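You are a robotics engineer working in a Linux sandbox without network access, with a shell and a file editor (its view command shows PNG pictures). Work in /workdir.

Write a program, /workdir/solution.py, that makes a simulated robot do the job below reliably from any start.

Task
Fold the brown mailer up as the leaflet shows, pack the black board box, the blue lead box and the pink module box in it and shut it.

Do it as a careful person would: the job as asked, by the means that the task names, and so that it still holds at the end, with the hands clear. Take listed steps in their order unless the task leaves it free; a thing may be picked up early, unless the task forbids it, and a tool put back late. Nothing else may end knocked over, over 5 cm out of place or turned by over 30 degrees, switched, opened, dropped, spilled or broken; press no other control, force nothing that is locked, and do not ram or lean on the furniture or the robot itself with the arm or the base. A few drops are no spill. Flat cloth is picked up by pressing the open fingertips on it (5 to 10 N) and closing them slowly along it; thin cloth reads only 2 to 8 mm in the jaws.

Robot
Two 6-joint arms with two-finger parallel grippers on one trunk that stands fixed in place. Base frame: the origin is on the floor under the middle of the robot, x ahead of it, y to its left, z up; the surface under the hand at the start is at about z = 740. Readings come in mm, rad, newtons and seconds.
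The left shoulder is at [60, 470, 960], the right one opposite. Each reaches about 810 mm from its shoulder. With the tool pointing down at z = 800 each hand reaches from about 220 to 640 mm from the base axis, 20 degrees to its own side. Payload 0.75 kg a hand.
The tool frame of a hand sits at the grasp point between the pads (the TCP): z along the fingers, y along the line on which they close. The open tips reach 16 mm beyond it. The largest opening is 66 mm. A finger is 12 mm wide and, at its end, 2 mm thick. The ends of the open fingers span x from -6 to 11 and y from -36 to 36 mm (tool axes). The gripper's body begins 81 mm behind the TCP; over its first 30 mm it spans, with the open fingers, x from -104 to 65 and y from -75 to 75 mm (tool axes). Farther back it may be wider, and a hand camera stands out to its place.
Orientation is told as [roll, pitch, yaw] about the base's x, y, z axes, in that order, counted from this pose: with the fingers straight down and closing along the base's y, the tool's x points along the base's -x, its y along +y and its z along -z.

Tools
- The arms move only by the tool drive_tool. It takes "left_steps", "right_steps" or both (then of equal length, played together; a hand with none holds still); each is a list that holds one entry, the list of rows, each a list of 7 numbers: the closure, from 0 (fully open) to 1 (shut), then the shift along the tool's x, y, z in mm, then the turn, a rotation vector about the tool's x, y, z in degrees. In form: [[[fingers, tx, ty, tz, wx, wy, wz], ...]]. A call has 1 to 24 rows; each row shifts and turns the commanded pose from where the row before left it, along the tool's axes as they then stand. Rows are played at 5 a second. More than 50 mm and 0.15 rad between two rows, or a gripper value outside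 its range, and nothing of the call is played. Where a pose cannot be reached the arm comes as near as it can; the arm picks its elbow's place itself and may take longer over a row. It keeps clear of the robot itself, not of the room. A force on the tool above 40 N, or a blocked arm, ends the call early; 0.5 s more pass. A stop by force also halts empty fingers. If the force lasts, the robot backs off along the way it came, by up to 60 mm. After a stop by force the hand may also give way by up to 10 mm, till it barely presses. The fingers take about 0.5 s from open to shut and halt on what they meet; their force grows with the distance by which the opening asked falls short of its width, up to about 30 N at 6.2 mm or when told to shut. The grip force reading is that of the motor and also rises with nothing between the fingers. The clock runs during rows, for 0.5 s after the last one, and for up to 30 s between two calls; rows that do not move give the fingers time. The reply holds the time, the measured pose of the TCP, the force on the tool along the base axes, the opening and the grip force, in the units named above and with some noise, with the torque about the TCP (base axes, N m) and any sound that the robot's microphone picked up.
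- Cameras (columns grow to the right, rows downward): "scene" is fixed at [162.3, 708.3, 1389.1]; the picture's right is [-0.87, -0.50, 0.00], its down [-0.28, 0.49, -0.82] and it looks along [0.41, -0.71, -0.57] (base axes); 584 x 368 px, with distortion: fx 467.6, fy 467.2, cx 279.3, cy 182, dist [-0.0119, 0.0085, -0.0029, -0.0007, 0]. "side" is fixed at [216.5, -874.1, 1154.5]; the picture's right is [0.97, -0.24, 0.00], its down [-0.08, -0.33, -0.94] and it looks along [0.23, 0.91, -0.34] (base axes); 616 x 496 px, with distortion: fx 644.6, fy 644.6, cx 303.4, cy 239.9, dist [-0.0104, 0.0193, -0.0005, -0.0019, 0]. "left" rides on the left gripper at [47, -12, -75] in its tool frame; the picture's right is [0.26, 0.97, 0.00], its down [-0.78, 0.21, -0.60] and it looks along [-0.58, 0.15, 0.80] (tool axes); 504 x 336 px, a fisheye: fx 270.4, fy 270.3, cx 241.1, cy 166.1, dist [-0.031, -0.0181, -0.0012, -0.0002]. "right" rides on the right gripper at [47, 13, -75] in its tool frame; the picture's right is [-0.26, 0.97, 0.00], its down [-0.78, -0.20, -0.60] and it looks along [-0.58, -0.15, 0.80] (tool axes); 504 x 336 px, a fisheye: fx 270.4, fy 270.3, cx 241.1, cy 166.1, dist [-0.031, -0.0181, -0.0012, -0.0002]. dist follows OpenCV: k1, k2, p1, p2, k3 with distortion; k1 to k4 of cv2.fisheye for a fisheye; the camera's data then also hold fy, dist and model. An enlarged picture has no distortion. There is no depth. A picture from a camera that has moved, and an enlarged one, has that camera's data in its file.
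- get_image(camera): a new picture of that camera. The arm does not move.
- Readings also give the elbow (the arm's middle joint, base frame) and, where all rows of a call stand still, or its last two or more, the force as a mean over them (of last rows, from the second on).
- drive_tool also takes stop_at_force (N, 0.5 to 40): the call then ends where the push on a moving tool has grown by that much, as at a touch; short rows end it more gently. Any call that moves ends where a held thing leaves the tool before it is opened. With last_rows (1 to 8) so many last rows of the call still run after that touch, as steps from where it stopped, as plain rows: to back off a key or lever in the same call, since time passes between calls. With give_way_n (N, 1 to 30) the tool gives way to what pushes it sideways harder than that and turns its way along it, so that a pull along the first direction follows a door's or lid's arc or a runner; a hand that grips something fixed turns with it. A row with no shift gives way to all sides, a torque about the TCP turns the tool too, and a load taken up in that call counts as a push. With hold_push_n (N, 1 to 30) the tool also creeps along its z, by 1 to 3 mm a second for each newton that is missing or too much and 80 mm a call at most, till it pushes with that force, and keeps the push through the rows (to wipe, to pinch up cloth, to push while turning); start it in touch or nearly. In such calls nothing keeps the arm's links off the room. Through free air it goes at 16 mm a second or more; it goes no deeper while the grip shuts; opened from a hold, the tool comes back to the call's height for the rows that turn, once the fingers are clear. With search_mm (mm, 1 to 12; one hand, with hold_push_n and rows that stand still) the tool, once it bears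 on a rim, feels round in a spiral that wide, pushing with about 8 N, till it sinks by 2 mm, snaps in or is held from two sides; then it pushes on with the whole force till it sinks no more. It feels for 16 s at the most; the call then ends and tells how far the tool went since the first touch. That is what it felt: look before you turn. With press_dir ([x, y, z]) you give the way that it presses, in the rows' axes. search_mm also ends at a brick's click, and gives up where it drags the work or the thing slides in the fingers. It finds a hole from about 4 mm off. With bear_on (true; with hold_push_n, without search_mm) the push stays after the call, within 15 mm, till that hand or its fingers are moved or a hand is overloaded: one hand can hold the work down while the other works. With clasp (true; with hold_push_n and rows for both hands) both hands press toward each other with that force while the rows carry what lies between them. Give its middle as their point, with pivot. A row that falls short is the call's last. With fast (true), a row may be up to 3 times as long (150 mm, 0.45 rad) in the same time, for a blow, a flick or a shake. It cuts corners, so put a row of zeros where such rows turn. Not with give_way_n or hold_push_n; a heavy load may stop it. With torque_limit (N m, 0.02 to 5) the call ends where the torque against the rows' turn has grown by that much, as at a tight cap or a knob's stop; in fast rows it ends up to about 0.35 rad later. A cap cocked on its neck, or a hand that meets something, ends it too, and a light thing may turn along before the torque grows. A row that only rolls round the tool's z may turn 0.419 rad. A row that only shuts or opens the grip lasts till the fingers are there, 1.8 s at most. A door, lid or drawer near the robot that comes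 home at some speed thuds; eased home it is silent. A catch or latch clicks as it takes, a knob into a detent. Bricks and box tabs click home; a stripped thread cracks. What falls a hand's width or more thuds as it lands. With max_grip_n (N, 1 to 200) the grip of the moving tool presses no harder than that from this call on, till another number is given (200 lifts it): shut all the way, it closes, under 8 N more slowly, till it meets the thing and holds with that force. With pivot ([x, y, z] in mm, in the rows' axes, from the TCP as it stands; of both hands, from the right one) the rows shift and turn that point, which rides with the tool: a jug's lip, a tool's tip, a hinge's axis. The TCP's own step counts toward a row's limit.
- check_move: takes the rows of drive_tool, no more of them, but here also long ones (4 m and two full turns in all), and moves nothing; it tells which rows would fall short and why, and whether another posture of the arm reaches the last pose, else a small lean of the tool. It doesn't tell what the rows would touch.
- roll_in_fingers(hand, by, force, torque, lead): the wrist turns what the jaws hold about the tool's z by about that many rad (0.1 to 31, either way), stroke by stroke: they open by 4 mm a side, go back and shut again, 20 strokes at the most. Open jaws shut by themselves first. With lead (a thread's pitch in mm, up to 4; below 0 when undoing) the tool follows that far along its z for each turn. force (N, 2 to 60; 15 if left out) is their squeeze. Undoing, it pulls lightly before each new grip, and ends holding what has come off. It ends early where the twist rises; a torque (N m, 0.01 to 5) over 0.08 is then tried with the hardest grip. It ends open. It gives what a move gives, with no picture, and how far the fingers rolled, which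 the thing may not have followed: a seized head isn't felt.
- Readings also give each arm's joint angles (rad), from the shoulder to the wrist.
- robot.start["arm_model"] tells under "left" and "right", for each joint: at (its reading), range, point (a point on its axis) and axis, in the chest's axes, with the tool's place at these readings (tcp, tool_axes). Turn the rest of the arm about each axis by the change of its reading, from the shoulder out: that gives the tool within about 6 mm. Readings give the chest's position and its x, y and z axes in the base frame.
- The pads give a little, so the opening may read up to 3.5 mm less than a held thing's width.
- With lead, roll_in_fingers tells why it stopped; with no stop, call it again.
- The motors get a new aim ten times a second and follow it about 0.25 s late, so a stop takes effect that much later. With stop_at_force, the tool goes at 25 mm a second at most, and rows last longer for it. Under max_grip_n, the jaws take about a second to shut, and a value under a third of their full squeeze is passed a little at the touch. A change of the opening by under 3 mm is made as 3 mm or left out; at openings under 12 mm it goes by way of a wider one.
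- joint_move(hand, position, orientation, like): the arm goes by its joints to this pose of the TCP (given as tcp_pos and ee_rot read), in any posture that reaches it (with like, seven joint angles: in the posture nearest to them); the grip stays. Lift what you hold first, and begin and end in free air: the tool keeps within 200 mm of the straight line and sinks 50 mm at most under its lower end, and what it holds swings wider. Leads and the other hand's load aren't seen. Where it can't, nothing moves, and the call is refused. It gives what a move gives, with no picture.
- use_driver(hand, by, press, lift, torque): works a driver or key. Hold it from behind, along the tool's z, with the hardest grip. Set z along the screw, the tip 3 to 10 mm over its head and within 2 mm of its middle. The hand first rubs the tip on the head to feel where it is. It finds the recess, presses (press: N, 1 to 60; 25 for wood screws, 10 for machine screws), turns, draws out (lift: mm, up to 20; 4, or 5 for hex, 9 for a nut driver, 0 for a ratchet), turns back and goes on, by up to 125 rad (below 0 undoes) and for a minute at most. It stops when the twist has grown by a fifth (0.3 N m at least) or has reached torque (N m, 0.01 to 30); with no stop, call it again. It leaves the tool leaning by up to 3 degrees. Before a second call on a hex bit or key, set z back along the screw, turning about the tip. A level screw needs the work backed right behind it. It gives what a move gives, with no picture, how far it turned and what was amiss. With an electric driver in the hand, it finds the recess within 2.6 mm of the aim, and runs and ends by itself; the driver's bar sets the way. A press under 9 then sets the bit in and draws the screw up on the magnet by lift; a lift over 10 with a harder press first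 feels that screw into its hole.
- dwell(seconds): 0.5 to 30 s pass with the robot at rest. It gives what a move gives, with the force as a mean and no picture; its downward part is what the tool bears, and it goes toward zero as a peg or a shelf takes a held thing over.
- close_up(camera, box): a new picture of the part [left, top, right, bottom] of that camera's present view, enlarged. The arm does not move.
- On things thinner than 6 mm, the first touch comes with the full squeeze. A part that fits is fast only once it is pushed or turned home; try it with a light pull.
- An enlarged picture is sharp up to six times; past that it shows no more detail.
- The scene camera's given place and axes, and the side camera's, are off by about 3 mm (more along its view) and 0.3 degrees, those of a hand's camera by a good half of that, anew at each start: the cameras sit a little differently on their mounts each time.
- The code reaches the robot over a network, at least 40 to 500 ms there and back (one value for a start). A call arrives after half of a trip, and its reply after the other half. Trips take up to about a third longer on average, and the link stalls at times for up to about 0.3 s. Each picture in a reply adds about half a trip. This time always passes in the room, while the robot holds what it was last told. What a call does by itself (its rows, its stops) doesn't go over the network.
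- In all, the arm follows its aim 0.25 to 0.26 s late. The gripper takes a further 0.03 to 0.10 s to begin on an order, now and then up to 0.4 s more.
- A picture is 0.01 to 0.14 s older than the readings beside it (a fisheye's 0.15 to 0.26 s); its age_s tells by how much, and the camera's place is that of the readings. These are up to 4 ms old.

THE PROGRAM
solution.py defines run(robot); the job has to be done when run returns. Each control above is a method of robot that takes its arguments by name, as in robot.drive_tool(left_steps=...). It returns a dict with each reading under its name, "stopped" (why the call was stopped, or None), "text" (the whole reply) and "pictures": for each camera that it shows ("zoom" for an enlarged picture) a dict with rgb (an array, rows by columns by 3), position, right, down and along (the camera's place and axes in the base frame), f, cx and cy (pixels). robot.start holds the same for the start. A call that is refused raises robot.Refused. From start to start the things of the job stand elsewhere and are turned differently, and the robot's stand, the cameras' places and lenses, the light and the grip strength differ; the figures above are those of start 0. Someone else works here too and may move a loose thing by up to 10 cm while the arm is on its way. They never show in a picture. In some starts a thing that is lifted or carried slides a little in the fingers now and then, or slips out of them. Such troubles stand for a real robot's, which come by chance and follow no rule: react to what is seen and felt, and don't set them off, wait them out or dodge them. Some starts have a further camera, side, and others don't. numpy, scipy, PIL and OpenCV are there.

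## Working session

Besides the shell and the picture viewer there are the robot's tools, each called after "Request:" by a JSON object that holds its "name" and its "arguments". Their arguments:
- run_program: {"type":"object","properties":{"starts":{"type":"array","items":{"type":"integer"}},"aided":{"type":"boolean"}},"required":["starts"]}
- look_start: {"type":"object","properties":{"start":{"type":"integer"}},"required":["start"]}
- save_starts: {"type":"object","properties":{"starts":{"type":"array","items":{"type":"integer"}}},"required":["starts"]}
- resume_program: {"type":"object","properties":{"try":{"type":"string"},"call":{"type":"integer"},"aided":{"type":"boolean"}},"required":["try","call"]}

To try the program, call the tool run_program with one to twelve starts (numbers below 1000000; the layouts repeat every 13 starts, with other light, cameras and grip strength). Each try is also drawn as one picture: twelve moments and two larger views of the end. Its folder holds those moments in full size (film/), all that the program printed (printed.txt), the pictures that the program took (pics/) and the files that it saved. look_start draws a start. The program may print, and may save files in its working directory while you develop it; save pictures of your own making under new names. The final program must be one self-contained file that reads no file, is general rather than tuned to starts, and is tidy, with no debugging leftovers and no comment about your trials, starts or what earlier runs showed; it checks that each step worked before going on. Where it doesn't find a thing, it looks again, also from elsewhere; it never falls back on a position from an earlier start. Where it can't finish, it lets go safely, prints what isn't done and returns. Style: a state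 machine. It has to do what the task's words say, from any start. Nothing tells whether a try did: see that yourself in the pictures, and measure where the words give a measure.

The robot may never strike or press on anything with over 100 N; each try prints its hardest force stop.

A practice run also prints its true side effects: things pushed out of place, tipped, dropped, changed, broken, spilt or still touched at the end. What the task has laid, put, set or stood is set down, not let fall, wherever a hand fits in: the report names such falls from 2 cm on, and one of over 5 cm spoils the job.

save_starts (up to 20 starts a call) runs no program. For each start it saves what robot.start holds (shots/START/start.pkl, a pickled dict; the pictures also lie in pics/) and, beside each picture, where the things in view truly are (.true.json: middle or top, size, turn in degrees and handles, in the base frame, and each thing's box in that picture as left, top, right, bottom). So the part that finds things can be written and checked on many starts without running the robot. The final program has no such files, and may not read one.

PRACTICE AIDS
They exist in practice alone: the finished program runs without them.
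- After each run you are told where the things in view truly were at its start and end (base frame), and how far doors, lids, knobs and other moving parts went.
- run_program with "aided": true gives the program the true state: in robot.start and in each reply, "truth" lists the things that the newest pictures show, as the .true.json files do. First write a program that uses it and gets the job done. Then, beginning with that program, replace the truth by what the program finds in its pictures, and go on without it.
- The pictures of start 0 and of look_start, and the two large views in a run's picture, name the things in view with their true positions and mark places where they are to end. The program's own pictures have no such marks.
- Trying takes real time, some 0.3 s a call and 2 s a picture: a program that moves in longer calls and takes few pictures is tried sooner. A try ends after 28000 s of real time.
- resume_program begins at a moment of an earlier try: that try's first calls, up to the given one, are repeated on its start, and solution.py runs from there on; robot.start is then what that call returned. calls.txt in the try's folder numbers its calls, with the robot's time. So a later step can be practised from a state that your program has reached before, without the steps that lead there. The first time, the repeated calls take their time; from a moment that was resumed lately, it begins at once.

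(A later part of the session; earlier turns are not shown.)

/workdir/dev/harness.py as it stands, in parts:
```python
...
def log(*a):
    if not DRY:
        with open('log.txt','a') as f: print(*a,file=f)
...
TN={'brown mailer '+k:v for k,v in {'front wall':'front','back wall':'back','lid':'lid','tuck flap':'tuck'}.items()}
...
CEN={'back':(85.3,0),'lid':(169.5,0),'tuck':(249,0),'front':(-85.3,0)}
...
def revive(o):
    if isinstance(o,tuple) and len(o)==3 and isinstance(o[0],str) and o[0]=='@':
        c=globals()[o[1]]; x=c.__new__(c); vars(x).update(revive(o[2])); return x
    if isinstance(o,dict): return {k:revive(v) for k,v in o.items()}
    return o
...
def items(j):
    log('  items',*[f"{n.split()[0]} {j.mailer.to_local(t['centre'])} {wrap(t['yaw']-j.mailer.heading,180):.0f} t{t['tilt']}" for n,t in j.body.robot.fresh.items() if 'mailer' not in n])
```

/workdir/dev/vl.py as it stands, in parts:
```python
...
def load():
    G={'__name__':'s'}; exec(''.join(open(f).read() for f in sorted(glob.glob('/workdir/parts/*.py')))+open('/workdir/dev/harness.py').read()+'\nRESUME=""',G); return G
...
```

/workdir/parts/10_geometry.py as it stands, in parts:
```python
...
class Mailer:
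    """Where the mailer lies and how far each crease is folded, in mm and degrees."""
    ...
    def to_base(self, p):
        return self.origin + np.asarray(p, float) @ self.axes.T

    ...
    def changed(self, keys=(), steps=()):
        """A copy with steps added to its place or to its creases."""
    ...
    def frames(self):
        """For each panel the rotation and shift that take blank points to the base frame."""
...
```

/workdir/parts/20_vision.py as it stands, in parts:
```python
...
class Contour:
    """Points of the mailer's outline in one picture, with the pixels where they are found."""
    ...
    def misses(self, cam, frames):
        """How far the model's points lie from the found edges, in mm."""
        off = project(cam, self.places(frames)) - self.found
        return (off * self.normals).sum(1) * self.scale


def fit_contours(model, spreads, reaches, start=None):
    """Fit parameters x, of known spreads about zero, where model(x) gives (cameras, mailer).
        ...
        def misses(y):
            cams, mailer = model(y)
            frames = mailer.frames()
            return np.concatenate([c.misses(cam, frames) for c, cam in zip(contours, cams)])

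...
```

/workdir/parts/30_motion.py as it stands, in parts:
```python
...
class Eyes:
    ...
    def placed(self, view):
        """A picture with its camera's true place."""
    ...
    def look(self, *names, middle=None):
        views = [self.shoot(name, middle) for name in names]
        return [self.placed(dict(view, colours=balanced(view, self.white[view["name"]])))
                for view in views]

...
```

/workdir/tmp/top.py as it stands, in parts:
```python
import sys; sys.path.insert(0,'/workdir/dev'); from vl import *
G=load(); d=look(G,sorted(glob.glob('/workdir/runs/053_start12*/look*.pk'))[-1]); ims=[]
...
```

Request:
{"name": "run_program", "arguments": {"starts": [7,12,10], "aided": true}}

```text
start 7: the program ran to its end; ended at 677 s after 331 calls; force stops 0; side effects: none; picture: runs/058_start7/film.png
truly, at the start (base frame, mm): brown mailer middle [344.0, -89.0, 741.0], turned -66.0 degrees; black board box middle [668.0, -170.0, 749.0], turned -155.0 degrees; brown mailer inside top [347.0, -87.0, 743.0], turned -66.0 degrees; blue lead box middle [407.0, 272.0, 750.0], turned -6.0 degrees; pink module box middle [327.0, -406.0, 757.0], turned 159.0 degrees; brown mailer right inner wall middle [424.0, -268.0, 741.0], turned to 0.0 degrees (shut 90.0, open 0.0); brown mailer right wall top middle [411.0, -239.0, 741.0], turned to 0.0 degrees (shut 90.0, open 0.0); brown mailer right outer wall middle [398.0, -210.0, 741.0], turned to -0.0 degrees (shut 90.0, open 0.0); brown mailer left back ear middle [370.0, 60.0, 741.0], turned to 0.0 degrees (shut 90.0, open 0.0); brown mailer left wall top middle [276.0, 62.0, 741.0], turned to 0.0 degrees (shut 90.0, open 0.0); brown mailer left outer wall middle [290.0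, 32.0, 741.0], turned to -0.0 degrees (shut 90.0, open 0.0); brown mailer left inner wall middle [263.0, 91.0, 741.0], turned to 0.0 degrees (shut 90.0, open 0.0); brown mailer right back ear middle [471.0, -168.0, 741.0], turned to 0.0 degrees (shut 90.0, open 0.0); brown mailer right front ear middle [318.0, -237.0, 741.0], turned to -0.0 degrees (shut 90.0, open 0.0); brown mailer left lid wing middle [453.0, 84.0, 741.0], turned to 0.0 degrees (shut 90.0, open 0.0); brown mailer left front ear middle [216.0, -9.0, 741.0], turned to -0.0 degrees (shut 90.0, open 0.0)
truly, at the end (base frame, mm): brown mailer middle [402.0, -23.0, 741.0], turned -87.0 degrees; black board box middle [550.0, -415.0, 749.0], turned -156.0 degrees; brown mailer inside top [406.0, -23.0, 743.0], turned -87.0 degrees; blue lead box middle [466.0, 332.0, 750.0], turned 12.0 degrees; pink module box middle [327.0, -406.0, 757.0], turned 159.0 degrees; brown mailer left front ear middle [360.0, 71.0, 773.0], turned to 98.8 degrees (shut 90.0, open 0.0); brown mailer right front ear middle [370.0, -123.0, 773.0], turned to 93.4 degrees (shut 90.0, open 0.0); brown mailer left lid wing middle [471.0, 94.0, 854.0], turned to 0.2 degrees (shut 90.0, open 0.0); brown mailer right lid wing middle [485.0, -132.0, 853.0], turned to -4.4 degrees (shut 90.0, open 0.0); brown mailer tuck flap middle [490.0, -18.0, 932.0], turned to 0.1 degrees (shut 90.0, open 0.0); brown mailer front wall middle [340.0, -26.0, 770.0], turned to 80.5 degrees (shut 90.0, open 0.0); brown mailer left back ear middle [435.0, 89.0, 773.0], turned to 66.5 degrees (shut 90.0, open 0.0); brown mailer right back ear middle [444.0, -120.0, 773.0], turned to 91.8 degrees (shut 90.0, open 0.0); brown mailer lid middle [477.0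, -19.0, 853.0], turned to 0.7 degrees (shut 90.0, open 0.0); brown mailer left outer wall middle [395.0, 109.0, 742.0], turned to 0.0 degrees (shut 90.0, open 0.0); brown mailer left wall top middle [393.0, 142.0, 742.0], turned to 0.4 degrees (shut 90.0, open 0.0)
truly, parts that move: brown mailer right inner wall turns from 90 (shut) to 0 (open) degrees: 0 at the start, 0 to 0.1 on the way, 0.1 at the end; brown mailer right wall top turns from 90 (shut) to 0 (open) degrees: 0 at the start, -0.1 to 0.1 on the way, 0.1 at the end; brown mailer right outer wall turns from 90 (shut) to 0 (open) degrees: -0 at the start, -0 to 0.6 on the way, 0 at the end; brown mailer left back ear turns from 90 (shut) to 0 (open) degrees: 0 at the start, -68.7 to 134.7 on the way, 66.5 at the end; brown mailer left wall top turns from 90 (shut) to 0 (open) degrees: 0 at the start, -0.6 to 0.5 on the way, 0.4 at the end; brown mailer left outer wall turns from 90 (shut) to 0 (open) degrees: -0 at the start, -1.4 to 1.3 on the way, 0 at the end; brown mailer left inner wall turns from 90 (shut) to 0 (open) degrees: 0 at the start, 0 to 1 on the way, 0.1 at the end; brown mailer right back ear turns from 90 (shut) to 0 (open) degrees: 0 at the start, -68.7 to 153.7 on the way, 91.8 at the end
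STOP Stop('ears') ['need']

start 12: the program ran to its end; ended at 313 s after 198 calls; force stops 0; side effects: none; picture: runs/058_start12/film.png
truly, at the start (base frame, mm): brown mailer middle [429.0, -142.0, 741.0], turned -4.0 degrees; black board box middle [290.0, -478.0, 749.0], turned -31.0 degrees; brown mailer inside top [429.0, -138.0, 743.0], turned -4.0 degrees; blue lead box middle [525.0, 289.0, 750.0], turned 37.0 degrees; pink module box middle [280.0, -291.0, 757.0], turned 112.0 degrees; brown mailer left lid wing middle [327.0, 35.0, 741.0], turned to 0.0 degrees (shut 90.0, open 0.0); brown mailer lid middle [440.0, 27.0, 741.0], turned to -0.0 degrees (shut 90.0, open 0.0); brown mailer tuck flap middle [445.0, 107.0, 741.0], turned to -0.0 degrees (shut 90.0, open 0.0); brown mailer left back ear middle [310.0, -50.0, 741.0], turned to 0.0 degrees (shut 90.0, open 0.0); brown mailer back wall middle [435.0, -56.0, 741.0], turned to -0.0 degrees (shut 90.0, open 0.0); brown mailer left front ear middle [299.0, -218.0, 741.0], turned to -0.0 degrees (shut 90.0, open 0.0); brown mailer left outer wall middle [297.0, -134.0, 741.0], turned to -0.0 degrees (shut 90.0, open 0.0); brown mailer right lid wing middle [553.0, 21.0, 741.0], turned to 0.0 degrees (shut 90.0, open 0.0); brown mailer left wall top middle [265.0, -132.0, 741.0], turned to 0.0 degrees (shut 90.0, open 0.0); brown mailer front wall middle [424.0, -227.0, 741.0], turned to 0.0 degrees (shut 90.0, open 0.0); brown mailer left inner wall middle [233.0, -130.0, 741.0], turned to 0.0 degrees (shut 90.0, open 0.0)
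truly, at the end (base frame, mm): brown mailer middle [330.0, -20.0, 742.0], turned -87.0 degrees; black board box middle [290.0, -478.0, 749.0], turned -31.0 degrees; brown mailer inside top [334.0, -20.0, 743.0], turned -87.0 degrees; blue lead box middle [469.0, 340.0, 750.0], turned 12.0 degrees; pink module box middle [404.0, -419.0, 757.0], turned -172.0 degrees; brown mailer right lid wing middle [507.0, -123.0, 745.0], turned to 8.6 degrees (shut 90.0, open 0.0); brown mailer right back ear middle [422.0, -140.0, 742.0], turned to 0.2 degrees (shut 90.0, open 0.0); brown mailer lid middle [499.0, -10.0, 742.0], turned to 0.0 degrees (shut 90.0, open 0.0); brown mailer tuck flap middle [580.0, -5.0, 742.0], turned to 0.1 degrees (shut 90.0, open 0.0); brown mailer back wall middle [416.0, -15.0, 742.0], turned to -0.0 degrees (shut 90.0, open 0.0); brown mailer right outer wall middle [338.0, -152.0, 742.0], turned to 0.0 degrees (shut 90.0, open 0.0); brown mailer right wall top middle [340.0, -184.0, 742.0], turned to -0.1 degrees (shut 90.0, open 0.0); brown mailer right inner wall middle [342.0, -216.0, 742.0], turned to 0.1 degrees (shut 90.0, open 0.0); brown mailer left front ear middle [239.0, 100.0, 742.0], turned to 0.1 degrees (shut 90.0, open 0.0); brown mailer left outer wall middle [322.0, 112.0, 742.0], turned to 0.0 degrees (shut 90.0, open 0.0); brown mailer left wall top middle [320.0, 145.0, 742.0], turned to -0.0 degrees (shut 90.0, open 0.0)
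truly, parts that move: brown mailer left lid wing turns from 90 (shut) to 0 (open) degrees: 0 at the start, 0 to 0.2 on the way, 0.2 at the end; brown mailer lid turns from 90 (shut) to 0 (open) degrees: -0 at the start, -0 to 0.1 on the way, 0 at the end; brown mailer tuck flap turns from 90 (shut) to 0 (open) degrees: -0 at the start, -0.1 to 0.1 on the way, 0.1 at the end; brown mailer left back ear turns from 90 (shut) to 0 (open) degrees: 0 at the start, 0 to 0.1 on the way, 0.1 at the end; brown mailer back wall turns from 90 (shut) to 0 (open) degrees: -0 at the start, -0.1 to -0 on the way, -0 at the end; brown mailer left front ear turns from 90 (shut) to 0 (open) degrees: -0 at the start, -0 to 0.1 on the way, 0.1 at the end; brown mailer left outer wall turns from 90 (shut) to 0 (open) degrees: -0 at the start, -0 to -0 on the way, 0 at the end; brown mailer right lid wing turns from 90 (shut) to 0 (open) degrees: 0 at the start, 0 to 14.3 on the way, 8.6 at the end
STOP Stop('fcrease') ['need']

start 10: the program ran to its end; ended at 1236 s after 490 calls; force stops 0; side effects: none; picture: runs/058_start10/film.png
truly, at the start (base frame, mm): brown mailer middle [350.0, -101.0, 741.0], turned -54.0 degrees; black board box middle [637.0, -208.0, 749.0], turned 85.0 degrees; brown mailer inside top [353.0, -99.0, 743.0], turned -54.0 degrees; blue lead box middle [385.0, 238.0, 750.0], turned -59.0 degrees; pink module box middle [414.0, -385.0, 757.0], turned -52.0 degrees; brown mailer right front ear middle [355.0, -252.0, 741.0], turned to -0.0 degrees (shut 90.0, open 0.0); brown mailer right wall top middle [446.0, -235.0, 741.0], turned to 0.0 degrees (shut 90.0, open 0.0); brown mailer right outer wall middle [427.0, -209.0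, 741.0], turned to -0.0 degrees (shut 90.0, open 0.0); brown mailer right inner wall middle [465.0, -260.0, 741.0], turned to 0.0 degrees (shut 90.0, open 0.0); brown mailer front wall middle [281.0, -151.0, 741.0], turned to 0.0 degrees (shut 90.0, open 0.0); brown mailer right back ear middle [491.0, -153.0, 741.0], turned to 0.0 degrees (shut 90.0, open 0.0); brown mailer left wall top middle [253.0, 32.0, 741.0], turned to 0.0 degrees (shut 90.0, open 0.0); brown mailer left outer wall middle [272.0, 6.0, 741.0], turned to -0.0 degrees (shut 90.0, open 0.0); brown mailer left inner wall middle [234.0, 58.0, 741.0], turned to 0.0 degrees (shut 90.0, open 0.0); brown mailer left back ear middle [344.0, 49.0, 741.0], turned to 0.0 degrees (shut 90.0, open 0.0); brown mailer left front ear middle [208.0, -50.0, 741.0], turned to -0.0 degrees (shut 90.0, open 0.0)
truly, at the end (base frame, mm): brown mailer middle [403.0, -21.0, 741.0], turned -88.0 degrees; black board box middle [347.0, -432.0, 749.0], turned -173.0 degrees; brown mailer inside top [407.0, -21.0, 743.0], turned -88.0 degrees; blue lead box middle [389.0, 329.0, 750.0], turned -171.0 degrees; pink module box middle [470.0, -430.0, 757.0], turned -175.0 degrees; brown mailer left lid wing middle [456.0, 94.0, 855.0], turned to 0.1 degrees (shut 90.0, open 0.0); brown mailer left inner wall middle [398.0, 91.0, 802.0], turned to 80.3 degrees (shut 90.0, open 0.0); brown mailer right wall top middle [407.0, -121.0, 800.0], turned to 81.4 degrees (shut 90.0, open 0.0); brown mailer right lid wing middle [467.0, -132.0, 855.0], turned to -4.2 degrees (shut 90.0, open 0.0); brown mailer tuck flap middle [461.0, -19.0, 935.0], turned to 0.5 degrees (shut 90.0, open 0.0); brown mailer left wall top middle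 [397.0, 118.0, 791.0], turned to 31.5 degrees (shut 90.0, open 0.0); brown mailer right front ear middle [375.0, -123.0, 770.0], turned to 89.5 degrees (shut 90.0, open 0.0); brown mailer left front ear middle [366.0, 73.0, 770.0], turned to 99.4 degrees (shut 90.0, open 0.0); brown mailer right inner wall middle [407.0, -118.0, 772.0], turned to 97.8 degrees (shut 90.0, open 0.0); brown mailer right outer wall middle [407.0, -125.0, 771.0], turned to 89.6 degrees (shut 90.0, open 0.0); brown mailer left outer wall middle [398.0, 100.0, 764.0], turned to 51.6 degrees (shut 90.0, open 0.0)
truly, parts that move: brown mailer right front ear turns from 90 (shut) to 0 (open) degrees: -0 at the start, -27.8 to 163.4 on the way, 89.5 at the end; brown mailer right wall top turns from 90 (shut) to 0 (open) degrees: 0 at the start, -0.1 to 81.6 on the way, 81.4 at the end; brown mailer right outer wall turns from 90 (shut) to 0 (open) degrees: -0 at the start, -0.1 to 90.5 on the way, 89.6 at the end; brown mailer right inner wall turns from 90 (shut) to 0 (open) degrees: 0 at the start, 0 to 110.9 on the way, 97.8 at the end; brown mailer front wall turns from 90 (shut) to 0 (open) degrees: 0 at the start, 0 to 148.2 on the way, 89 at the end; brown mailer right back ear turns from 90 (shut) to 0 (open) degrees: 0 at the start, -65.8 to 142.1 on the way, 89.5 at the end; brown mailer left wall top turns from 90 (shut) to 0 (open) degrees: 0 at the start, -0.6 to 60.3 on the way, 31.5 at the end; brown mailer left outer wall turns from 90 (shut) to 0 (open) degrees: -0 at the start, -6.5 to 90.6 on the way, 51.6 at the end
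STOP Stop('click') ['need']
```

```bash
cd /workdir; for s in 7 12 10; do echo == $s; grep "LOOK\|clicks\|TROUBLE\|STOP\|stopped" runs/058_start$s*/log.txt | sed 's/\.0//g; s/LOOK //' | cut -c1-130 | tail -n +4; done
```

```text
== 7
171 (333, -25, 742, 2, 0) lid=-5 RW=37
189 (333, -24, 742, 2, 0) front=21 RW=40
218 (333, -26, 741, 0, 0) back=88 front=21 LBE=-39 RBE=-39 RW=-5
232 (391, -22, 742, 1, 0) back=88 front=21 LBE=-39 RBE=-39 RW=-5
260 (400, -23, 742, 3, 0) back=89 front=87 LBE=-39 LFE=-8 RBE=-39 RFE=-8 RW=-5
295 (400, -25, 741, 3, 0) back=87 front=82 LBE=-39 LFE=-8 RBE=92 RFE=94 RW=-4
331 (402, -23, 741, 3, 0) back=80 front=80 LBE=66 LFE=99 RBE=92 RFE=93 RW=-4
STOP Stop('ears')
== 12
140 (336, -21, 741, 9, 0) lid=-3
152 (331, -20, 742, 3, 0) 
177 (330, -19, 742, 3, 0) 
198 (330, -20, 742, 3, 0) RW=9
STOP Stop('fcrease')
== 10
181 (332, -26, 742, 1, 0) lid=-4 RW=36
203 (333, -26, 742, 1, 0) front=22 RW=40
233 (324, -32, 741, -2, 0) back=87 front=22 LBE=-37 RBE=-37 RW=-5
245 (394, -23, 741, 0, 0) back=86 front=22 LBE=-37 RBE=-37 RW=-5
273 (401, -25, 741, 2, 0) back=87 front=88 LBE=-37 LFE=-13 RBE=-37 RFE=-13 RW=-5
309 (402, -26, 741, 2, 0) back=90 front=82 LBE=-37 LFE=-13 RBE=85 RFE=98 RW=-5
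343 (403, -26, 741, 2, 0) back=90 front=80 LBE=84 LFE=99 RBE=85 RFE=98 RW=-5
365 (402, -24, 741, 2, 0) back=90 front=80 LBE=84 LFE=99 RBE=85 RFE=98
381 (402, -23, 741, 2, 0) back=89 front=80 LBE=84 LFE=99 RBE=86 RFE=98 RI=16 RO=53 RR=25
clicks 2
414 (403, -25, 741, 2, 0) back=88 front=88 LBE=84 LFE=99 RBE=90 RFE=90 RI=98 RO=90 RR=82 RW=-4
438 (404, -25, 741, 2, 0) back=89 front=88 LBE=84 LFE=99 RBE=90 RFE=90 RI=98 RO=90 RR=82 RW=-4
454 (404, -25, 741, 2, 0) back=89 front=88 LBE=86 LFE=99 LI=36 LO=52 LR=6 RBE=90 RFE=90 RI=98 RO=90 RR=82 RW=-4
clicks 0
490 (403, -21, 741, 2, 0) back=90 front=88 LBE=86 LFE=99 LI=80 LO=52 LR=32 RFE=90 RI=98 RO=90 RR=81 RW=-4
STOP Stop('click')
```

```bash
cd /workdir; for s in 7 10; do grep -A17 "MARK g" runs/058_start$s*/log.txt | grep " r \[" | cut -c1-110; done; grep -B1 -A7 "MARK b" runs/058_start12*/log.txt | cut -c1-140;  grep "met" runs/05[38]_start{7,10,0}*/log.txt | cut -c6-140; grep -A12 "MARK nr" runs/058_start10*/log.txt | cut -c1-130| tail -7
```

```text
     7 124 r [-35.1  33.6  35.2] lag [-3.8  1.  -6.3] F [-6.4 -3.1  4.6] gap 39.5
     11 131 r [-30.4  32.4  33.2] lag [-1.5 -0.2 -6.6] F [-6.2 -0.9  4.5] gap 39.4
     15 143 r [-23.7  31.6  28.1] lag [ 0.6 -1.1 -7.8] F [-2.1  0.8  5.2] gap 39.0
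     18 150 r [-20.9  30.2  23.4] lag [-2.7 -2.7 -5.6] F [-4.8 -4.6 15.7] gap 38.9
     top r [-20.9  30.2  23.4] lag [-2.7 -2.7 -5.6] F [-4.8 -4.6 15.7] gap 38.9
     7 120 r [-40.9  31.1  32. ] lag [-9.5 -1.4 -9.6] F [-8.2 -3.   3.8] gap 40.7
     11 124 r [-37.1  29.4  31.4] lag [ -5.8  -3.1 -10.2] F [-7.9 -2.6  3.2] gap 40.3
     15 135 r [-30.6  29.2  29.2] lag [ -2.1  -3.5 -10.3] F [-7.3 -0.9  5.8] gap 40.1
     18 148 r [-24.5  27.8  23. ] lag [ -2.3  -4.8 -11. ] F [-3.9 -0.8 10.3] gap 39.5
     21 150 r [-21.5  28.1  21.7] lag [-5.6 -4.7 -3.7] F [ -7.3 -10.1  22.5] gap 39.7
     top r [-21.5  28.1  21.7] lag [-5.6 -4.7 -3.7] F [ -7.3 -10.1  22.5] gap 39.7
  items black [ -64.9 -455.2    9. ] -34 t0 blue [156.7 352.3  10. ] 9 t0 pink [  52.  -402.3   17. ] 5 t0
MARK b 152 t=212
     met 0.1 r [ 173.5 -135.2    0.1] lag [-3.8  5.7  1.7] F [ -4.5 -13.4   8. ] gap 66.0
LOOK 177 (330.0, -19.0, 742.0, 3.0, 0) 
MARK c 177 t=266
     wing r [ 181.6 -110.8   15.1] lag [-0.4 -0.5 -2.2] F [-2.7 -1.   0.9] gap 0.0
LOOK 198 (330.0, -20.0, 742.0, 3.0, 0) RW=9
STOP Stop('fcrease')
real 163.71701788902283
053_start7/log.txt:     met 0.7 r [ 178.2 -145.     0.6] lag [ 1.2 -4.1  1. ] F [ -7.5 -17.    9. ] gap 65.9
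053_start7/log.txt:     met -0.3 r [  -0.1 -228.9   -0.1] lag [ 1.4 -4.   1.2] F [ -5.4 -13.6  13.4] gap 65.9
058_start7/log.txt:     met -0.4 r [ 176.4 -145.1   -0.3] lag [-0.7 -4.2  1.2] F [ -7.4 -18.7  10.9] gap 66.1
058_start10/log.txt:     met 0.6 r [ 176.6 -143.8    0.7] lag [-0.3 -2.9  1.5] F [ -7.6 -16.1   9.7] gap 65.9
058_start10/log.txt:     met 0.2 r [  -2.6 -233.9    0.4] lag [-1.2 -8.9  0.9] F [ -8.1 -18.3  17.5] gap 66.1
058_start10/log.txt:     met 1.4 l [ -4.3 226.2   1.3] lag [-3.1  1.2  1.1] F [-6.2 15.2 13.9] gap 65.9
053_start0/log.txt:     met 0.9 r [ 176.7 -140.7    1.5] lag [-0.4  0.2  2.1] F [ -9.2 -16.5  11.7] gap 66.0
     pinch l [-16.7  92.4  14.2] lag [-7.1 -7.3 -8.8] F [  5.1 -13.6 -11.6] gap 36.3
     slid l [-17.  100.    4.3] lag [-7.4  0.3 -5.8] F [-1.1 -0.9  7.6] gap 22.4
     pinch l [ -8.4 103.1  20.1] lag [ 1.1  3.4 -2.9] F [ 2.7 -2.7 -0.9] gap 8.4
     slid l [ -8.5 103.9   6.3] lag [ 1.1  4.2 -3.8] F [ 1.5  0.9 10.7] gap 9.7
     pinch l [ -8.  100.8  21.8] lag [ 1.6  1.1 -1.2] F [ 3.8 -3.4  0.3] gap 8.6
     slid l [ -9.2 102.    5.8] lag [ 0.4  2.3 -4.2] F [ 1.4 -2.4  8.8] gap 9.9
     seat l [-4.2 83.3 69.7] lag [ 0.8 -2.7  8.7] F [-6.1  4.  21.1] gap 0.0
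```

```bash
cd /workdir; cat > tmp/hv.py <<'E'
import sys,re,glob,numpy as np
for f in sorted(sum([glob.glob(f'/workdir/runs/{r}*/log.txt') for r in sys.argv[1:]],[])):
    L=open(f).read().split('\n'); out=[]
    for a,b in zip(L,L[1:]):
        if a.startswith('hover') and ' 110 ' not in a:
            t=[float(x) for x in re.findall(r'-?\d+\.\d*',a.split('true')[-1])]; s=re.findall(r'-?\d+\.\d*',b)
            if len(s)>3 and len(t)>3: out.append(f"{a.split()[1][:3]} {s[0]} {float(s[1])-t[0]:.0f},{float(s[2])-t[1]:.0f}")
            else: out.append(a[6:30]+b)
    print(f.split('/')[-2],L[0][7:12],re.sub(r'array|\s+|[()]',' ',L[0][25:]).replace('  ',' '),*out,sep=' | ')
E
python3 tmp/hv.py 053 058
```

```text
053_start0 | 0.896 |  2345 [ [-1.6, -0.5, 0.5, 3.7, 0.6, 1.4] ,  [-0. , 0.1, -0.3, -0. , 0.5, -1.6] ] | bla 1.6 1,-2 | blu 0.9 -1,0 | pin 1.0 0,-1
053_start12 | 0.779 |  2290 [ [-0.1, -0.2, 0.5, -0.6, 2.2, 4.1] ,  [ 0.3, -0.2, 0.3, -0.3, 0.8, 2.5] ] | blu 0.8 -7,2 | pin 0.7 -4,1
053_start7 | 0.856 |  2401 [ [ 1.4, 0.4, -0.4, -2.1, -3. , -2.9] ,  [-0.8, 0.1, -0.3, 0.5, 0.3, 2.3] ] | blu 0.7 10,-5 | bla 1.2 3,-6
058_start10 | 0.833 |  2306 [ [ 0.5, 0. , -0.3, -1.2, -2.3, 2.4] ,  [-0.6, 0. , -0.2, 0.1, -1.3, 3.6] ] | pin 0.8 6,-3 | blu 0.9 9,-2 | bla 1.6 7,-5
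058_start12 | 0.778 |  2281 [ [-0.1, -0.2, 0.5, -0.6, 2.1, 4.1] ,  [ 0.2, -0.1, 0.2, -0.3, 0.8, 2.5] ] | blu 0.8 -6,3 | pin 0.7 -3,1
058_start7 | 0.856 |  2393 [ [ 1.4, 0.3, -0.3, -2. , -2.9, -3. ] ,  [-0.8, 0.1, -0.2, 0.6, 0.3, 2.3] ] | blu 5.3 -4,15 | blu 0.9 7,-3 | bla 1.4 3,-7
```

```bash
cd /workdir; cat > tmp/cal.py <<'E'
import sys,json; sys.path.insert(0,'/workdir/dev'); from vl import *
G=load(); globals().update({k:v for k,v in G.items() if k[0]!='_'})
for r in ('053_start0','058_start7','058_start10','058_start12'):
    fs=sorted(glob.glob(f'/workdir/runs/{r}*/look*.pk')); d=look(G,fs[0]); j=revive(d['job']); j.eyes.arms=j.body.arms
    T=d['truth']; m=T['brown mailer']; P=[(CEN[TN[n]],t['centre'][:2]) for n,t in T.items() if n in TN]
    tx=least_squares(lambda x:np.concatenate([Mailer(*x).to_base([*c,0])[:2]-p for c,p in P]),[*m['centre'][:2],m['yaw']+90]).x
    b=Mailer(d['mailer']['x'],d['mailer']['y'],d['mailer']['heading']); print(r,'err',np.array([b.x,b.y,b.heading])-tx)
    out=[]
    for v in d['views']:
        cam=j.eyes.placed(v); c=Contour(cam,b,4); e=c.misses(cam,b.frames())
        x,sd,ag=fit_contours(lambda x:([cam],b.changed(('x','y','heading'),x)),[10,10,4],[6,3,3])
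        out.append(f"{v['name'][:2]}{len(e)}:{np.median(abs(e)):.1f}({x[0]:.0f},{x[1]:.0f})")
    print('  ',*out); print('  ',{k[:2]:v.round(1).tolist() for k,v in j.eyes.nudges.items()})
E
python3 tmp/cal.py
```

```text
053_start0 err [-0.2 -0.   0.1]
   le110:0.2(-0,0) ri115:0.2(0,0) le127:0.2(-0,0) ri104:0.2(0,-0) le164:0.3(-0,-0) ri163:0.3(-0,0) le118:0.3(0,0) ri129:0.2(0,0) le151:0.3(-0,0) ri145:0.3(0,0) le136:0.5(0,-0) ri138:0.3(0,-0) le155:0.3(-0,-0) ri138:0.2(-0,-0) sc222:0.3(-0,-0) si250:0.2(-0,0)
   {'le': [0.2, 0.0, 0.2, -0.1, -0.0, -0.0], 'ri': [-1.0, 0.1, -0.3, -0.1, 0.1, 0.1], 'sc': [-0.5, 1.9, -0.2, -0.1, 0.0, 0.0], 'si': [1.4, 1.3, -0.8, -0.1, -0.2, -0.1]}
058_start7 err [ 3.7 -3.5 -0.5]
   le133:0.3(0,-0) ri122:0.3(-0,0) le126:0.3(0,0) ri104:0.3(0,-0) le148:0.2(0,-0) ri150:0.3(-0,0) le122:0.2(-0,1) ri120:0.3(-0,-0) le171:0.3(-0,-0) ri150:0.2(0,1) le166:0.3(-0,0) ri144:0.3(-0,-0) le153:0.4(-0,-0) ri139:0.3(0,-0) sc214:0.3(0,-0) si246:0.2(0,-0)
   {'le': [1.3, 1.3, 2.2, -0.2, -0.1, -0.1], 'ri': [-1.4, -0.6, 0.0, -0.1, 0.1, 0.1], 'sc': [0.9, 0.3, -5.7, -0.0, 0.3, 0.5], 'si': [-7.9, -1.0, 4.7, 0.2, 0.3, 0.1]}
058_start10 err [ 7.  -2.  -0.2]
   le126:0.2(0,0) ri105:0.2(-0,0) le122:0.3(0,0) ri107:0.2(0,0) le144:0.3(0,-0) ri128:0.2(-0,-0) le125:0.4(0,0) ri105:0.3(-0,-0) le167:0.2(-0,-0) ri167:0.3(-0,0) le171:0.2(-0,0) ri153:0.3(0,0) le156:0.3(-0,-0) ri129:0.2(-0,-0) sc183:0.1(0,-0) si235:0.2(-0,0)
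   {'le': [-1.5, 2.1, -2.4, 0.0, -0.1, -0.1], 'ri': [1.9, 1.0, -0.2, -0.1, 0.1, 0.1], 'sc': [0.7, 0.5, 4.8, -0.0, 0.5, 0.1], 'si': [3.6, 1.0, -2.0, -0.0, 0.2, 0.1]}
058_start12 err [-4.2  0.7  0.2]
   le113:0.3(-0,0) ri110:0.2(0,0) le83:0.2(-0,0) ri105:0.2(-0,0) le150:0.4(0,-0) ri134:0.2(0,-0) le124:0.2(0,0) ri108:0.3(-0,0) le150:0.2(-0,0) ri162:0.3(-0,0) le159:0.3(0,-0) ri164:0.3(0,-0) le137:0.3(-0,-0) ri150:0.3(0,-0) sc216:0.3(0,-0) si231:0.2(-0,-0)
   {'le': [-0.6, 0.6, 0.3, 0.1, 0.1, 0.1], 'ri': [1.0, 0.1, -2.0, -0.0, 0.1, 0.0], 'sc': [1.5, 2.1, -6.3, 0.0, -0.5, -0.4], 'si': [4.0, 2.6, -6.5, -0.0, 0.1, -0.3]}
```

```bash
cd /workdir; wc -l parts/*.py tmp/full.py dev/*.py; cat parts/10_geometry.py
```

```text
   254 parts/10_geometry.py
   221 parts/20_vision.py
    93 parts/25_items.py
   244 parts/30_motion.py
   209 parts/40_job.py
   239 parts/50_walls.py
   267 parts/60_pack.py
    56 tmp/full.py
    87 dev/base0.py
    64 dev/blank.py
    27 dev/clr.py
    73 dev/dry.py
     7 dev/ed.py
    93 dev/harness.py
    32 dev/kin.py
   128 dev/lib1.py
     4 dev/matplotlib_free.py
    10 dev/mk.py
    14 dev/mont.py
    49 dev/opt.py
    42 dev/sweep.py
    16 dev/vl.py
  2229 total
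import re

import cv2
import numpy as np
from scipy.optimize import least_squares
from scipy.spatial.transform import Rotation

HANDS = ("left", "right")
SIGN = {"left": 1, "right": -1}
OTHER = {"left": "right", "right": "left"}
TABLE = 740.0
UP = np.array([0.0, 0.0, 1.0])
DOWNWARD = np.diag([-1.0, 1.0, -1.0])


# ---------------------------------------------------------------- geometry

def unit(v):
    v = np.asarray(v, float)
    return v / (np.linalg.norm(v, axis=-1, keepdims=True) + 1e-12)


def sind(a):
    return np.sin(np.radians(a))


def cosd(a):
    return np.cos(np.radians(a))


def wrap(a, period=360.0):
    return (a + period / 2) % period - period / 2


def from_rotvec(v):
    t = np.linalg.norm(v)
    if t < 1e-12:
        return np.eye(3)
    x, y, z = np.asarray(v) / t
    k = np.array([[0, -z, y], [z, 0, -x], [-y, x, 0]])
    return np.eye(3) + np.sin(t) * k + (1 - np.cos(t)) * k @ k


def to_rotvec(m):
    return Rotation.from_matrix(m).as_rotvec()


def turn(axis, degrees):
    return from_rotvec(unit(axis) * np.radians(degrees))


def attitude(hand, yaw=0.0, lean=0.0, pitch=0.0, roll=0.0):
    """Tool axes, told for the left hand and mirrored for the right. From pointing down, roll
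    spins the tool, pitch swings the fingers ahead, lean swings them inward, and yaw turns all
    that about the vertical."""
    s = SIGN[hand]
    return (turn(UP, s * yaw) @ turn([-s, 0, 0], lean) @ turn([0, -1, 0], pitch)
            @ turn(UP, s * roll) @ DOWNWARD)


class Kinematics:
    """The six turning joints of one arm, from robot.start["arm_model"]."""

    JOINTS = [0, 1, 3, 4, 5, 6]

    def __init__(self, start, hand):
        model = start["arm_model"][hand]
        chest = np.array([0.0, 0.0, round(start["chest position"][2])])
        self.home = np.array(model["at"])[self.JOINTS]
        self.limits = np.array(model["range"])[self.JOINTS]
        self.points = np.array(model["point"])[self.JOINTS] + chest
        self.axes = unit(np.array(model["axis"])[self.JOINTS])
        self.tcp = np.array(model["tcp"]) + chest
        self.tool = Rotation.from_matrix(np.array(model["tool_axes"]).T).as_matrix()

    def chain(self, q):
        """TCP, tool axes, and each joint's point and axis."""
        rot, shift, points, axes = np.eye(3), np.zeros(3), [], []
        for point, axis, angle in zip(self.points, self.axes, q - self.home):
            points.append(rot @ point + shift)
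            axes.append(rot @ axis)
            step = from_rotvec(axis * angle)
            shift = shift + rot @ (point - step @ point)
            rot = rot @ step
        return rot @ self.tcp + shift, rot @ self.tool, np.array(points), np.array(axes)

    def forward(self, q):
        return self.chain(q)[:2]

    def inverse(self, p, rot, q):
        """The joint angles nearest to q for a pose, and the miss in mm."""
        q = np.array(q, float)
        for _ in range(40):
            here, axes_now, points, axes = self.chain(q)
            miss = np.r_[p - here, 200 * to_rotvec(rot @ axes_now.T)]
            if np.abs(miss).max() < 0.02:
                break
            jac = np.vstack([np.cross(axes, here - points).T, 200 * axes.T])
            step = np.linalg.solve(jac.T @ jac + 4 * np.eye(6), jac.T @ miss)
            step *= min(1.0, 0.4 / (np.abs(step).max() + 1e-12))
            q = np.clip(q + step, self.limits[:, 0] + 0.03, self.limits[:, 1] - 0.03)
        return q, float(np.linalg.norm(miss))


# ---------------------------------------------------------------- the mailer
# Its frame lies on the table under the middle of the floor panel: u toward the
# lid, v to the left, z up. Panels are given as they lie in the flat blank.

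CARD = 3.0
WALL_U, WALL_V, WALL_H = 56.5, 103.2, 58.0
EAR_V, RIM_V, INNER_V, EDGE_V = 100.0, 161.4, 168.0, 225.0
LID_U, TUCK_U, WING_V = 114.5, 224.5, 91.5


def mirrored(half):
    return half + [(u, -v) for u, v in half[::-1] if v]


def make_panels():
    """name: (parent, a point of the crease, its axis, outline)."""
    panels = {
        "floor": (None, None, None, mirrored([(-WALL_U, WALL_V), (WALL_U, WALL_V)])),
        "front": ("floor", (-WALL_U, 0), (0, 1), mirrored(
            [(-104, 0), (-107, 7.4), (-114.5, 10.5), (-114.5, 100.5), (-WALL_U, 100.5)])),
        "back": ("floor", (WALL_U, 0), (0, -1), mirrored([(WALL_U, 100.5), (LID_U, 100.5)])),
        "lid": ("back", (LID_U, 0), (0, -1), mirrored([(LID_U, 93), (225.5, 93)])),
        "tuck": ("lid", (TUCK_U, 0), (0, -1), mirrored(
            [(TUCK_U, 88.5), (255, 88.5), (263, 87), (270.5, 82), (275.5, 75), (277, 66)])),
    }
    ear = [(59.5, EAR_V), (59.5, 149), (64, 153), (97, 153), (111, 128), (112.5, EAR_V)]
    wing = [(116, WING_V), (116, 95), (122, 108), (132, 120), (146, 132), (162, 141),
            (201, 141), (218.5, WING_V)]
    for side, s in SIGN.items():
        for name, parent, crease, outline in (
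                ("front ear", "front", EAR_V, [(-u, v) for u, v in ear]),
                ("back ear", "back", EAR_V, ear),
                ("wing", "lid", WING_V, wing),
                ("outer", "floor", WALL_V,
                 [(-57.5, WALL_V), (-57.5, RIM_V + 1), (57.5, RIM_V + 1), (57.5, WALL_V)]),
                ("rim", side + " outer", RIM_V,
                 [(-54, RIM_V), (-54, INNER_V), (54, INNER_V), (54, RIM_V)]),
                ("inner", side + " rim", INNER_V,
                 [(-54, INNER_V), (-51.5, EDGE_V), (-40, EDGE_V), (-38, 228), (-21, 228),
                  (-19, EDGE_V), (19, EDGE_V), (21, 228), (38, 228), (40, EDGE_V),
                  (51.5, EDGE_V), (54, INNER_V)])):
            panels[f"{side} {name}"] = (
                parent, (0, s * crease), (s, 0), [(u, s * v) for u, v in outline])
    return panels


PANELS = make_panels()
CREASES = [name for name in PANELS if name != "floor"]


def sided(hand, name):
    """The full name of a panel, on that hand's side where there are two."""
    return name if name in PANELS else f"{hand} {name}"


def border_samples(outline, step=5.0):
    """Points along an outline and the outward normals there."""
    poly = np.array(outline, float)
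    nxt = np.roll(poly, -1, 0)
    sense = np.sign((poly[:, 0] * nxt[:, 1] - poly[:, 1] * nxt[:, 0]).sum())
    points, normals = [], []
    for a, b in zip(poly, nxt):
        length = np.linalg.norm(b - a)
        if length < 8:
            continue
        t = (b - a) / length
        n = max(1, int((length - 3) // step))
        for d in (np.arange(n) + 0.5) / n * (length - 3) + 1.5:
            points.append([*(a + t * d), CARD / 2])
            normals.append([sense * t[1], -sense * t[0], 0])
    return np.array(points), np.array(normals)


def dense_outline(outline, step=12.0):
    poly = np.array(outline, float)
    pieces = [np.linspace(a, b, int(np.linalg.norm(b - a) // step) + 1, endpoint=False)
              for a, b in zip(poly, np.roll(poly, -1, 0))]
    flat = np.vstack(pieces)
    return np.c_[flat, np.full(len(flat), CARD / 2)]


BORDERS = {name: border_samples(panel[3]) for name, panel in PANELS.items()}
OUTLINES = {name: dense_outline(panel[3]) for name, panel in PANELS.items()}


class Mailer:
    """Where the mailer lies and how far each crease is folded, in mm and degrees."""

    def __init__(self, x, y, heading, angles=None, z=TABLE):
        self.x, self.y, self.z, self.heading = x, y, z, heading
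        self.angles = dict(angles or dict.fromkeys(CREASES, 0.0))

    @property
    def origin(self):
        return np.array([self.x, self.y, self.z])

    @property
    def axes(self):
        return turn(UP, self.heading)

    def to_base(self, p):
        return self.origin + np.asarray(p, float) @ self.axes.T

    def to_local(self, p):
        return (np.asarray(p, float) - self.origin) @ self.axes

    def changed(self, keys=(), steps=()):
        """A copy with steps added to its place or to its creases."""
        other = Mailer(self.x, self.y, self.heading, self.angles, self.z)
        for key, step in zip(keys, steps):
            if key in other.angles:
                other.angles[key] += step
            else:
                setattr(other, key, getattr(other, key) + step)
        return other

    def supposing(self, angles):
        other = self.changed()
        other.angles.update(angles)
        return other

    def frames(self):
        """For each panel the rotation and shift that take blank points to the base frame."""
        frames = {"floor": (self.axes, self.origin)}
        for name in CREASES:
            parent, point, axis, _ = PANELS[name]
            rot, shift = frames[parent]
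            fold = turn([*axis, 0], self.angles[name])
            point = np.array([*point, CARD / 2])
            frames[name] = (rot @ fold, shift + rot @ (point - fold @ point))
        return frames


# ---------------------------------------------------------------- the boxes to pack

SIZES = {"black": (74.0, 50.0, 19.0), "blue": (80.0, 46.0, 21.0), "pink": (56.0, 42.0, 34.0)}


class Item:
    """A box that lies flat; heading is that of its long side."""

    def __init__(self, name, x, y, heading, size=None, floor=TABLE):
        self.name, self.heading, self.size = name, heading, size or SIZES[name]
        self.centre = np.array([x, y, floor + self.size[2] / 2])
        self.grip_height = max(5.0, self.size[2] - 16)
        self.hand, self.grasp = "left" if y > 0 else "right", None

    def corners(self):
        spans = np.array([(a, b, 0) for a in (-0.5, 0.5) for b in (-0.5, 0.5)]) * self.size
        return (self.centre + spans @ turn(UP, self.heading).T)[:, :2]
```

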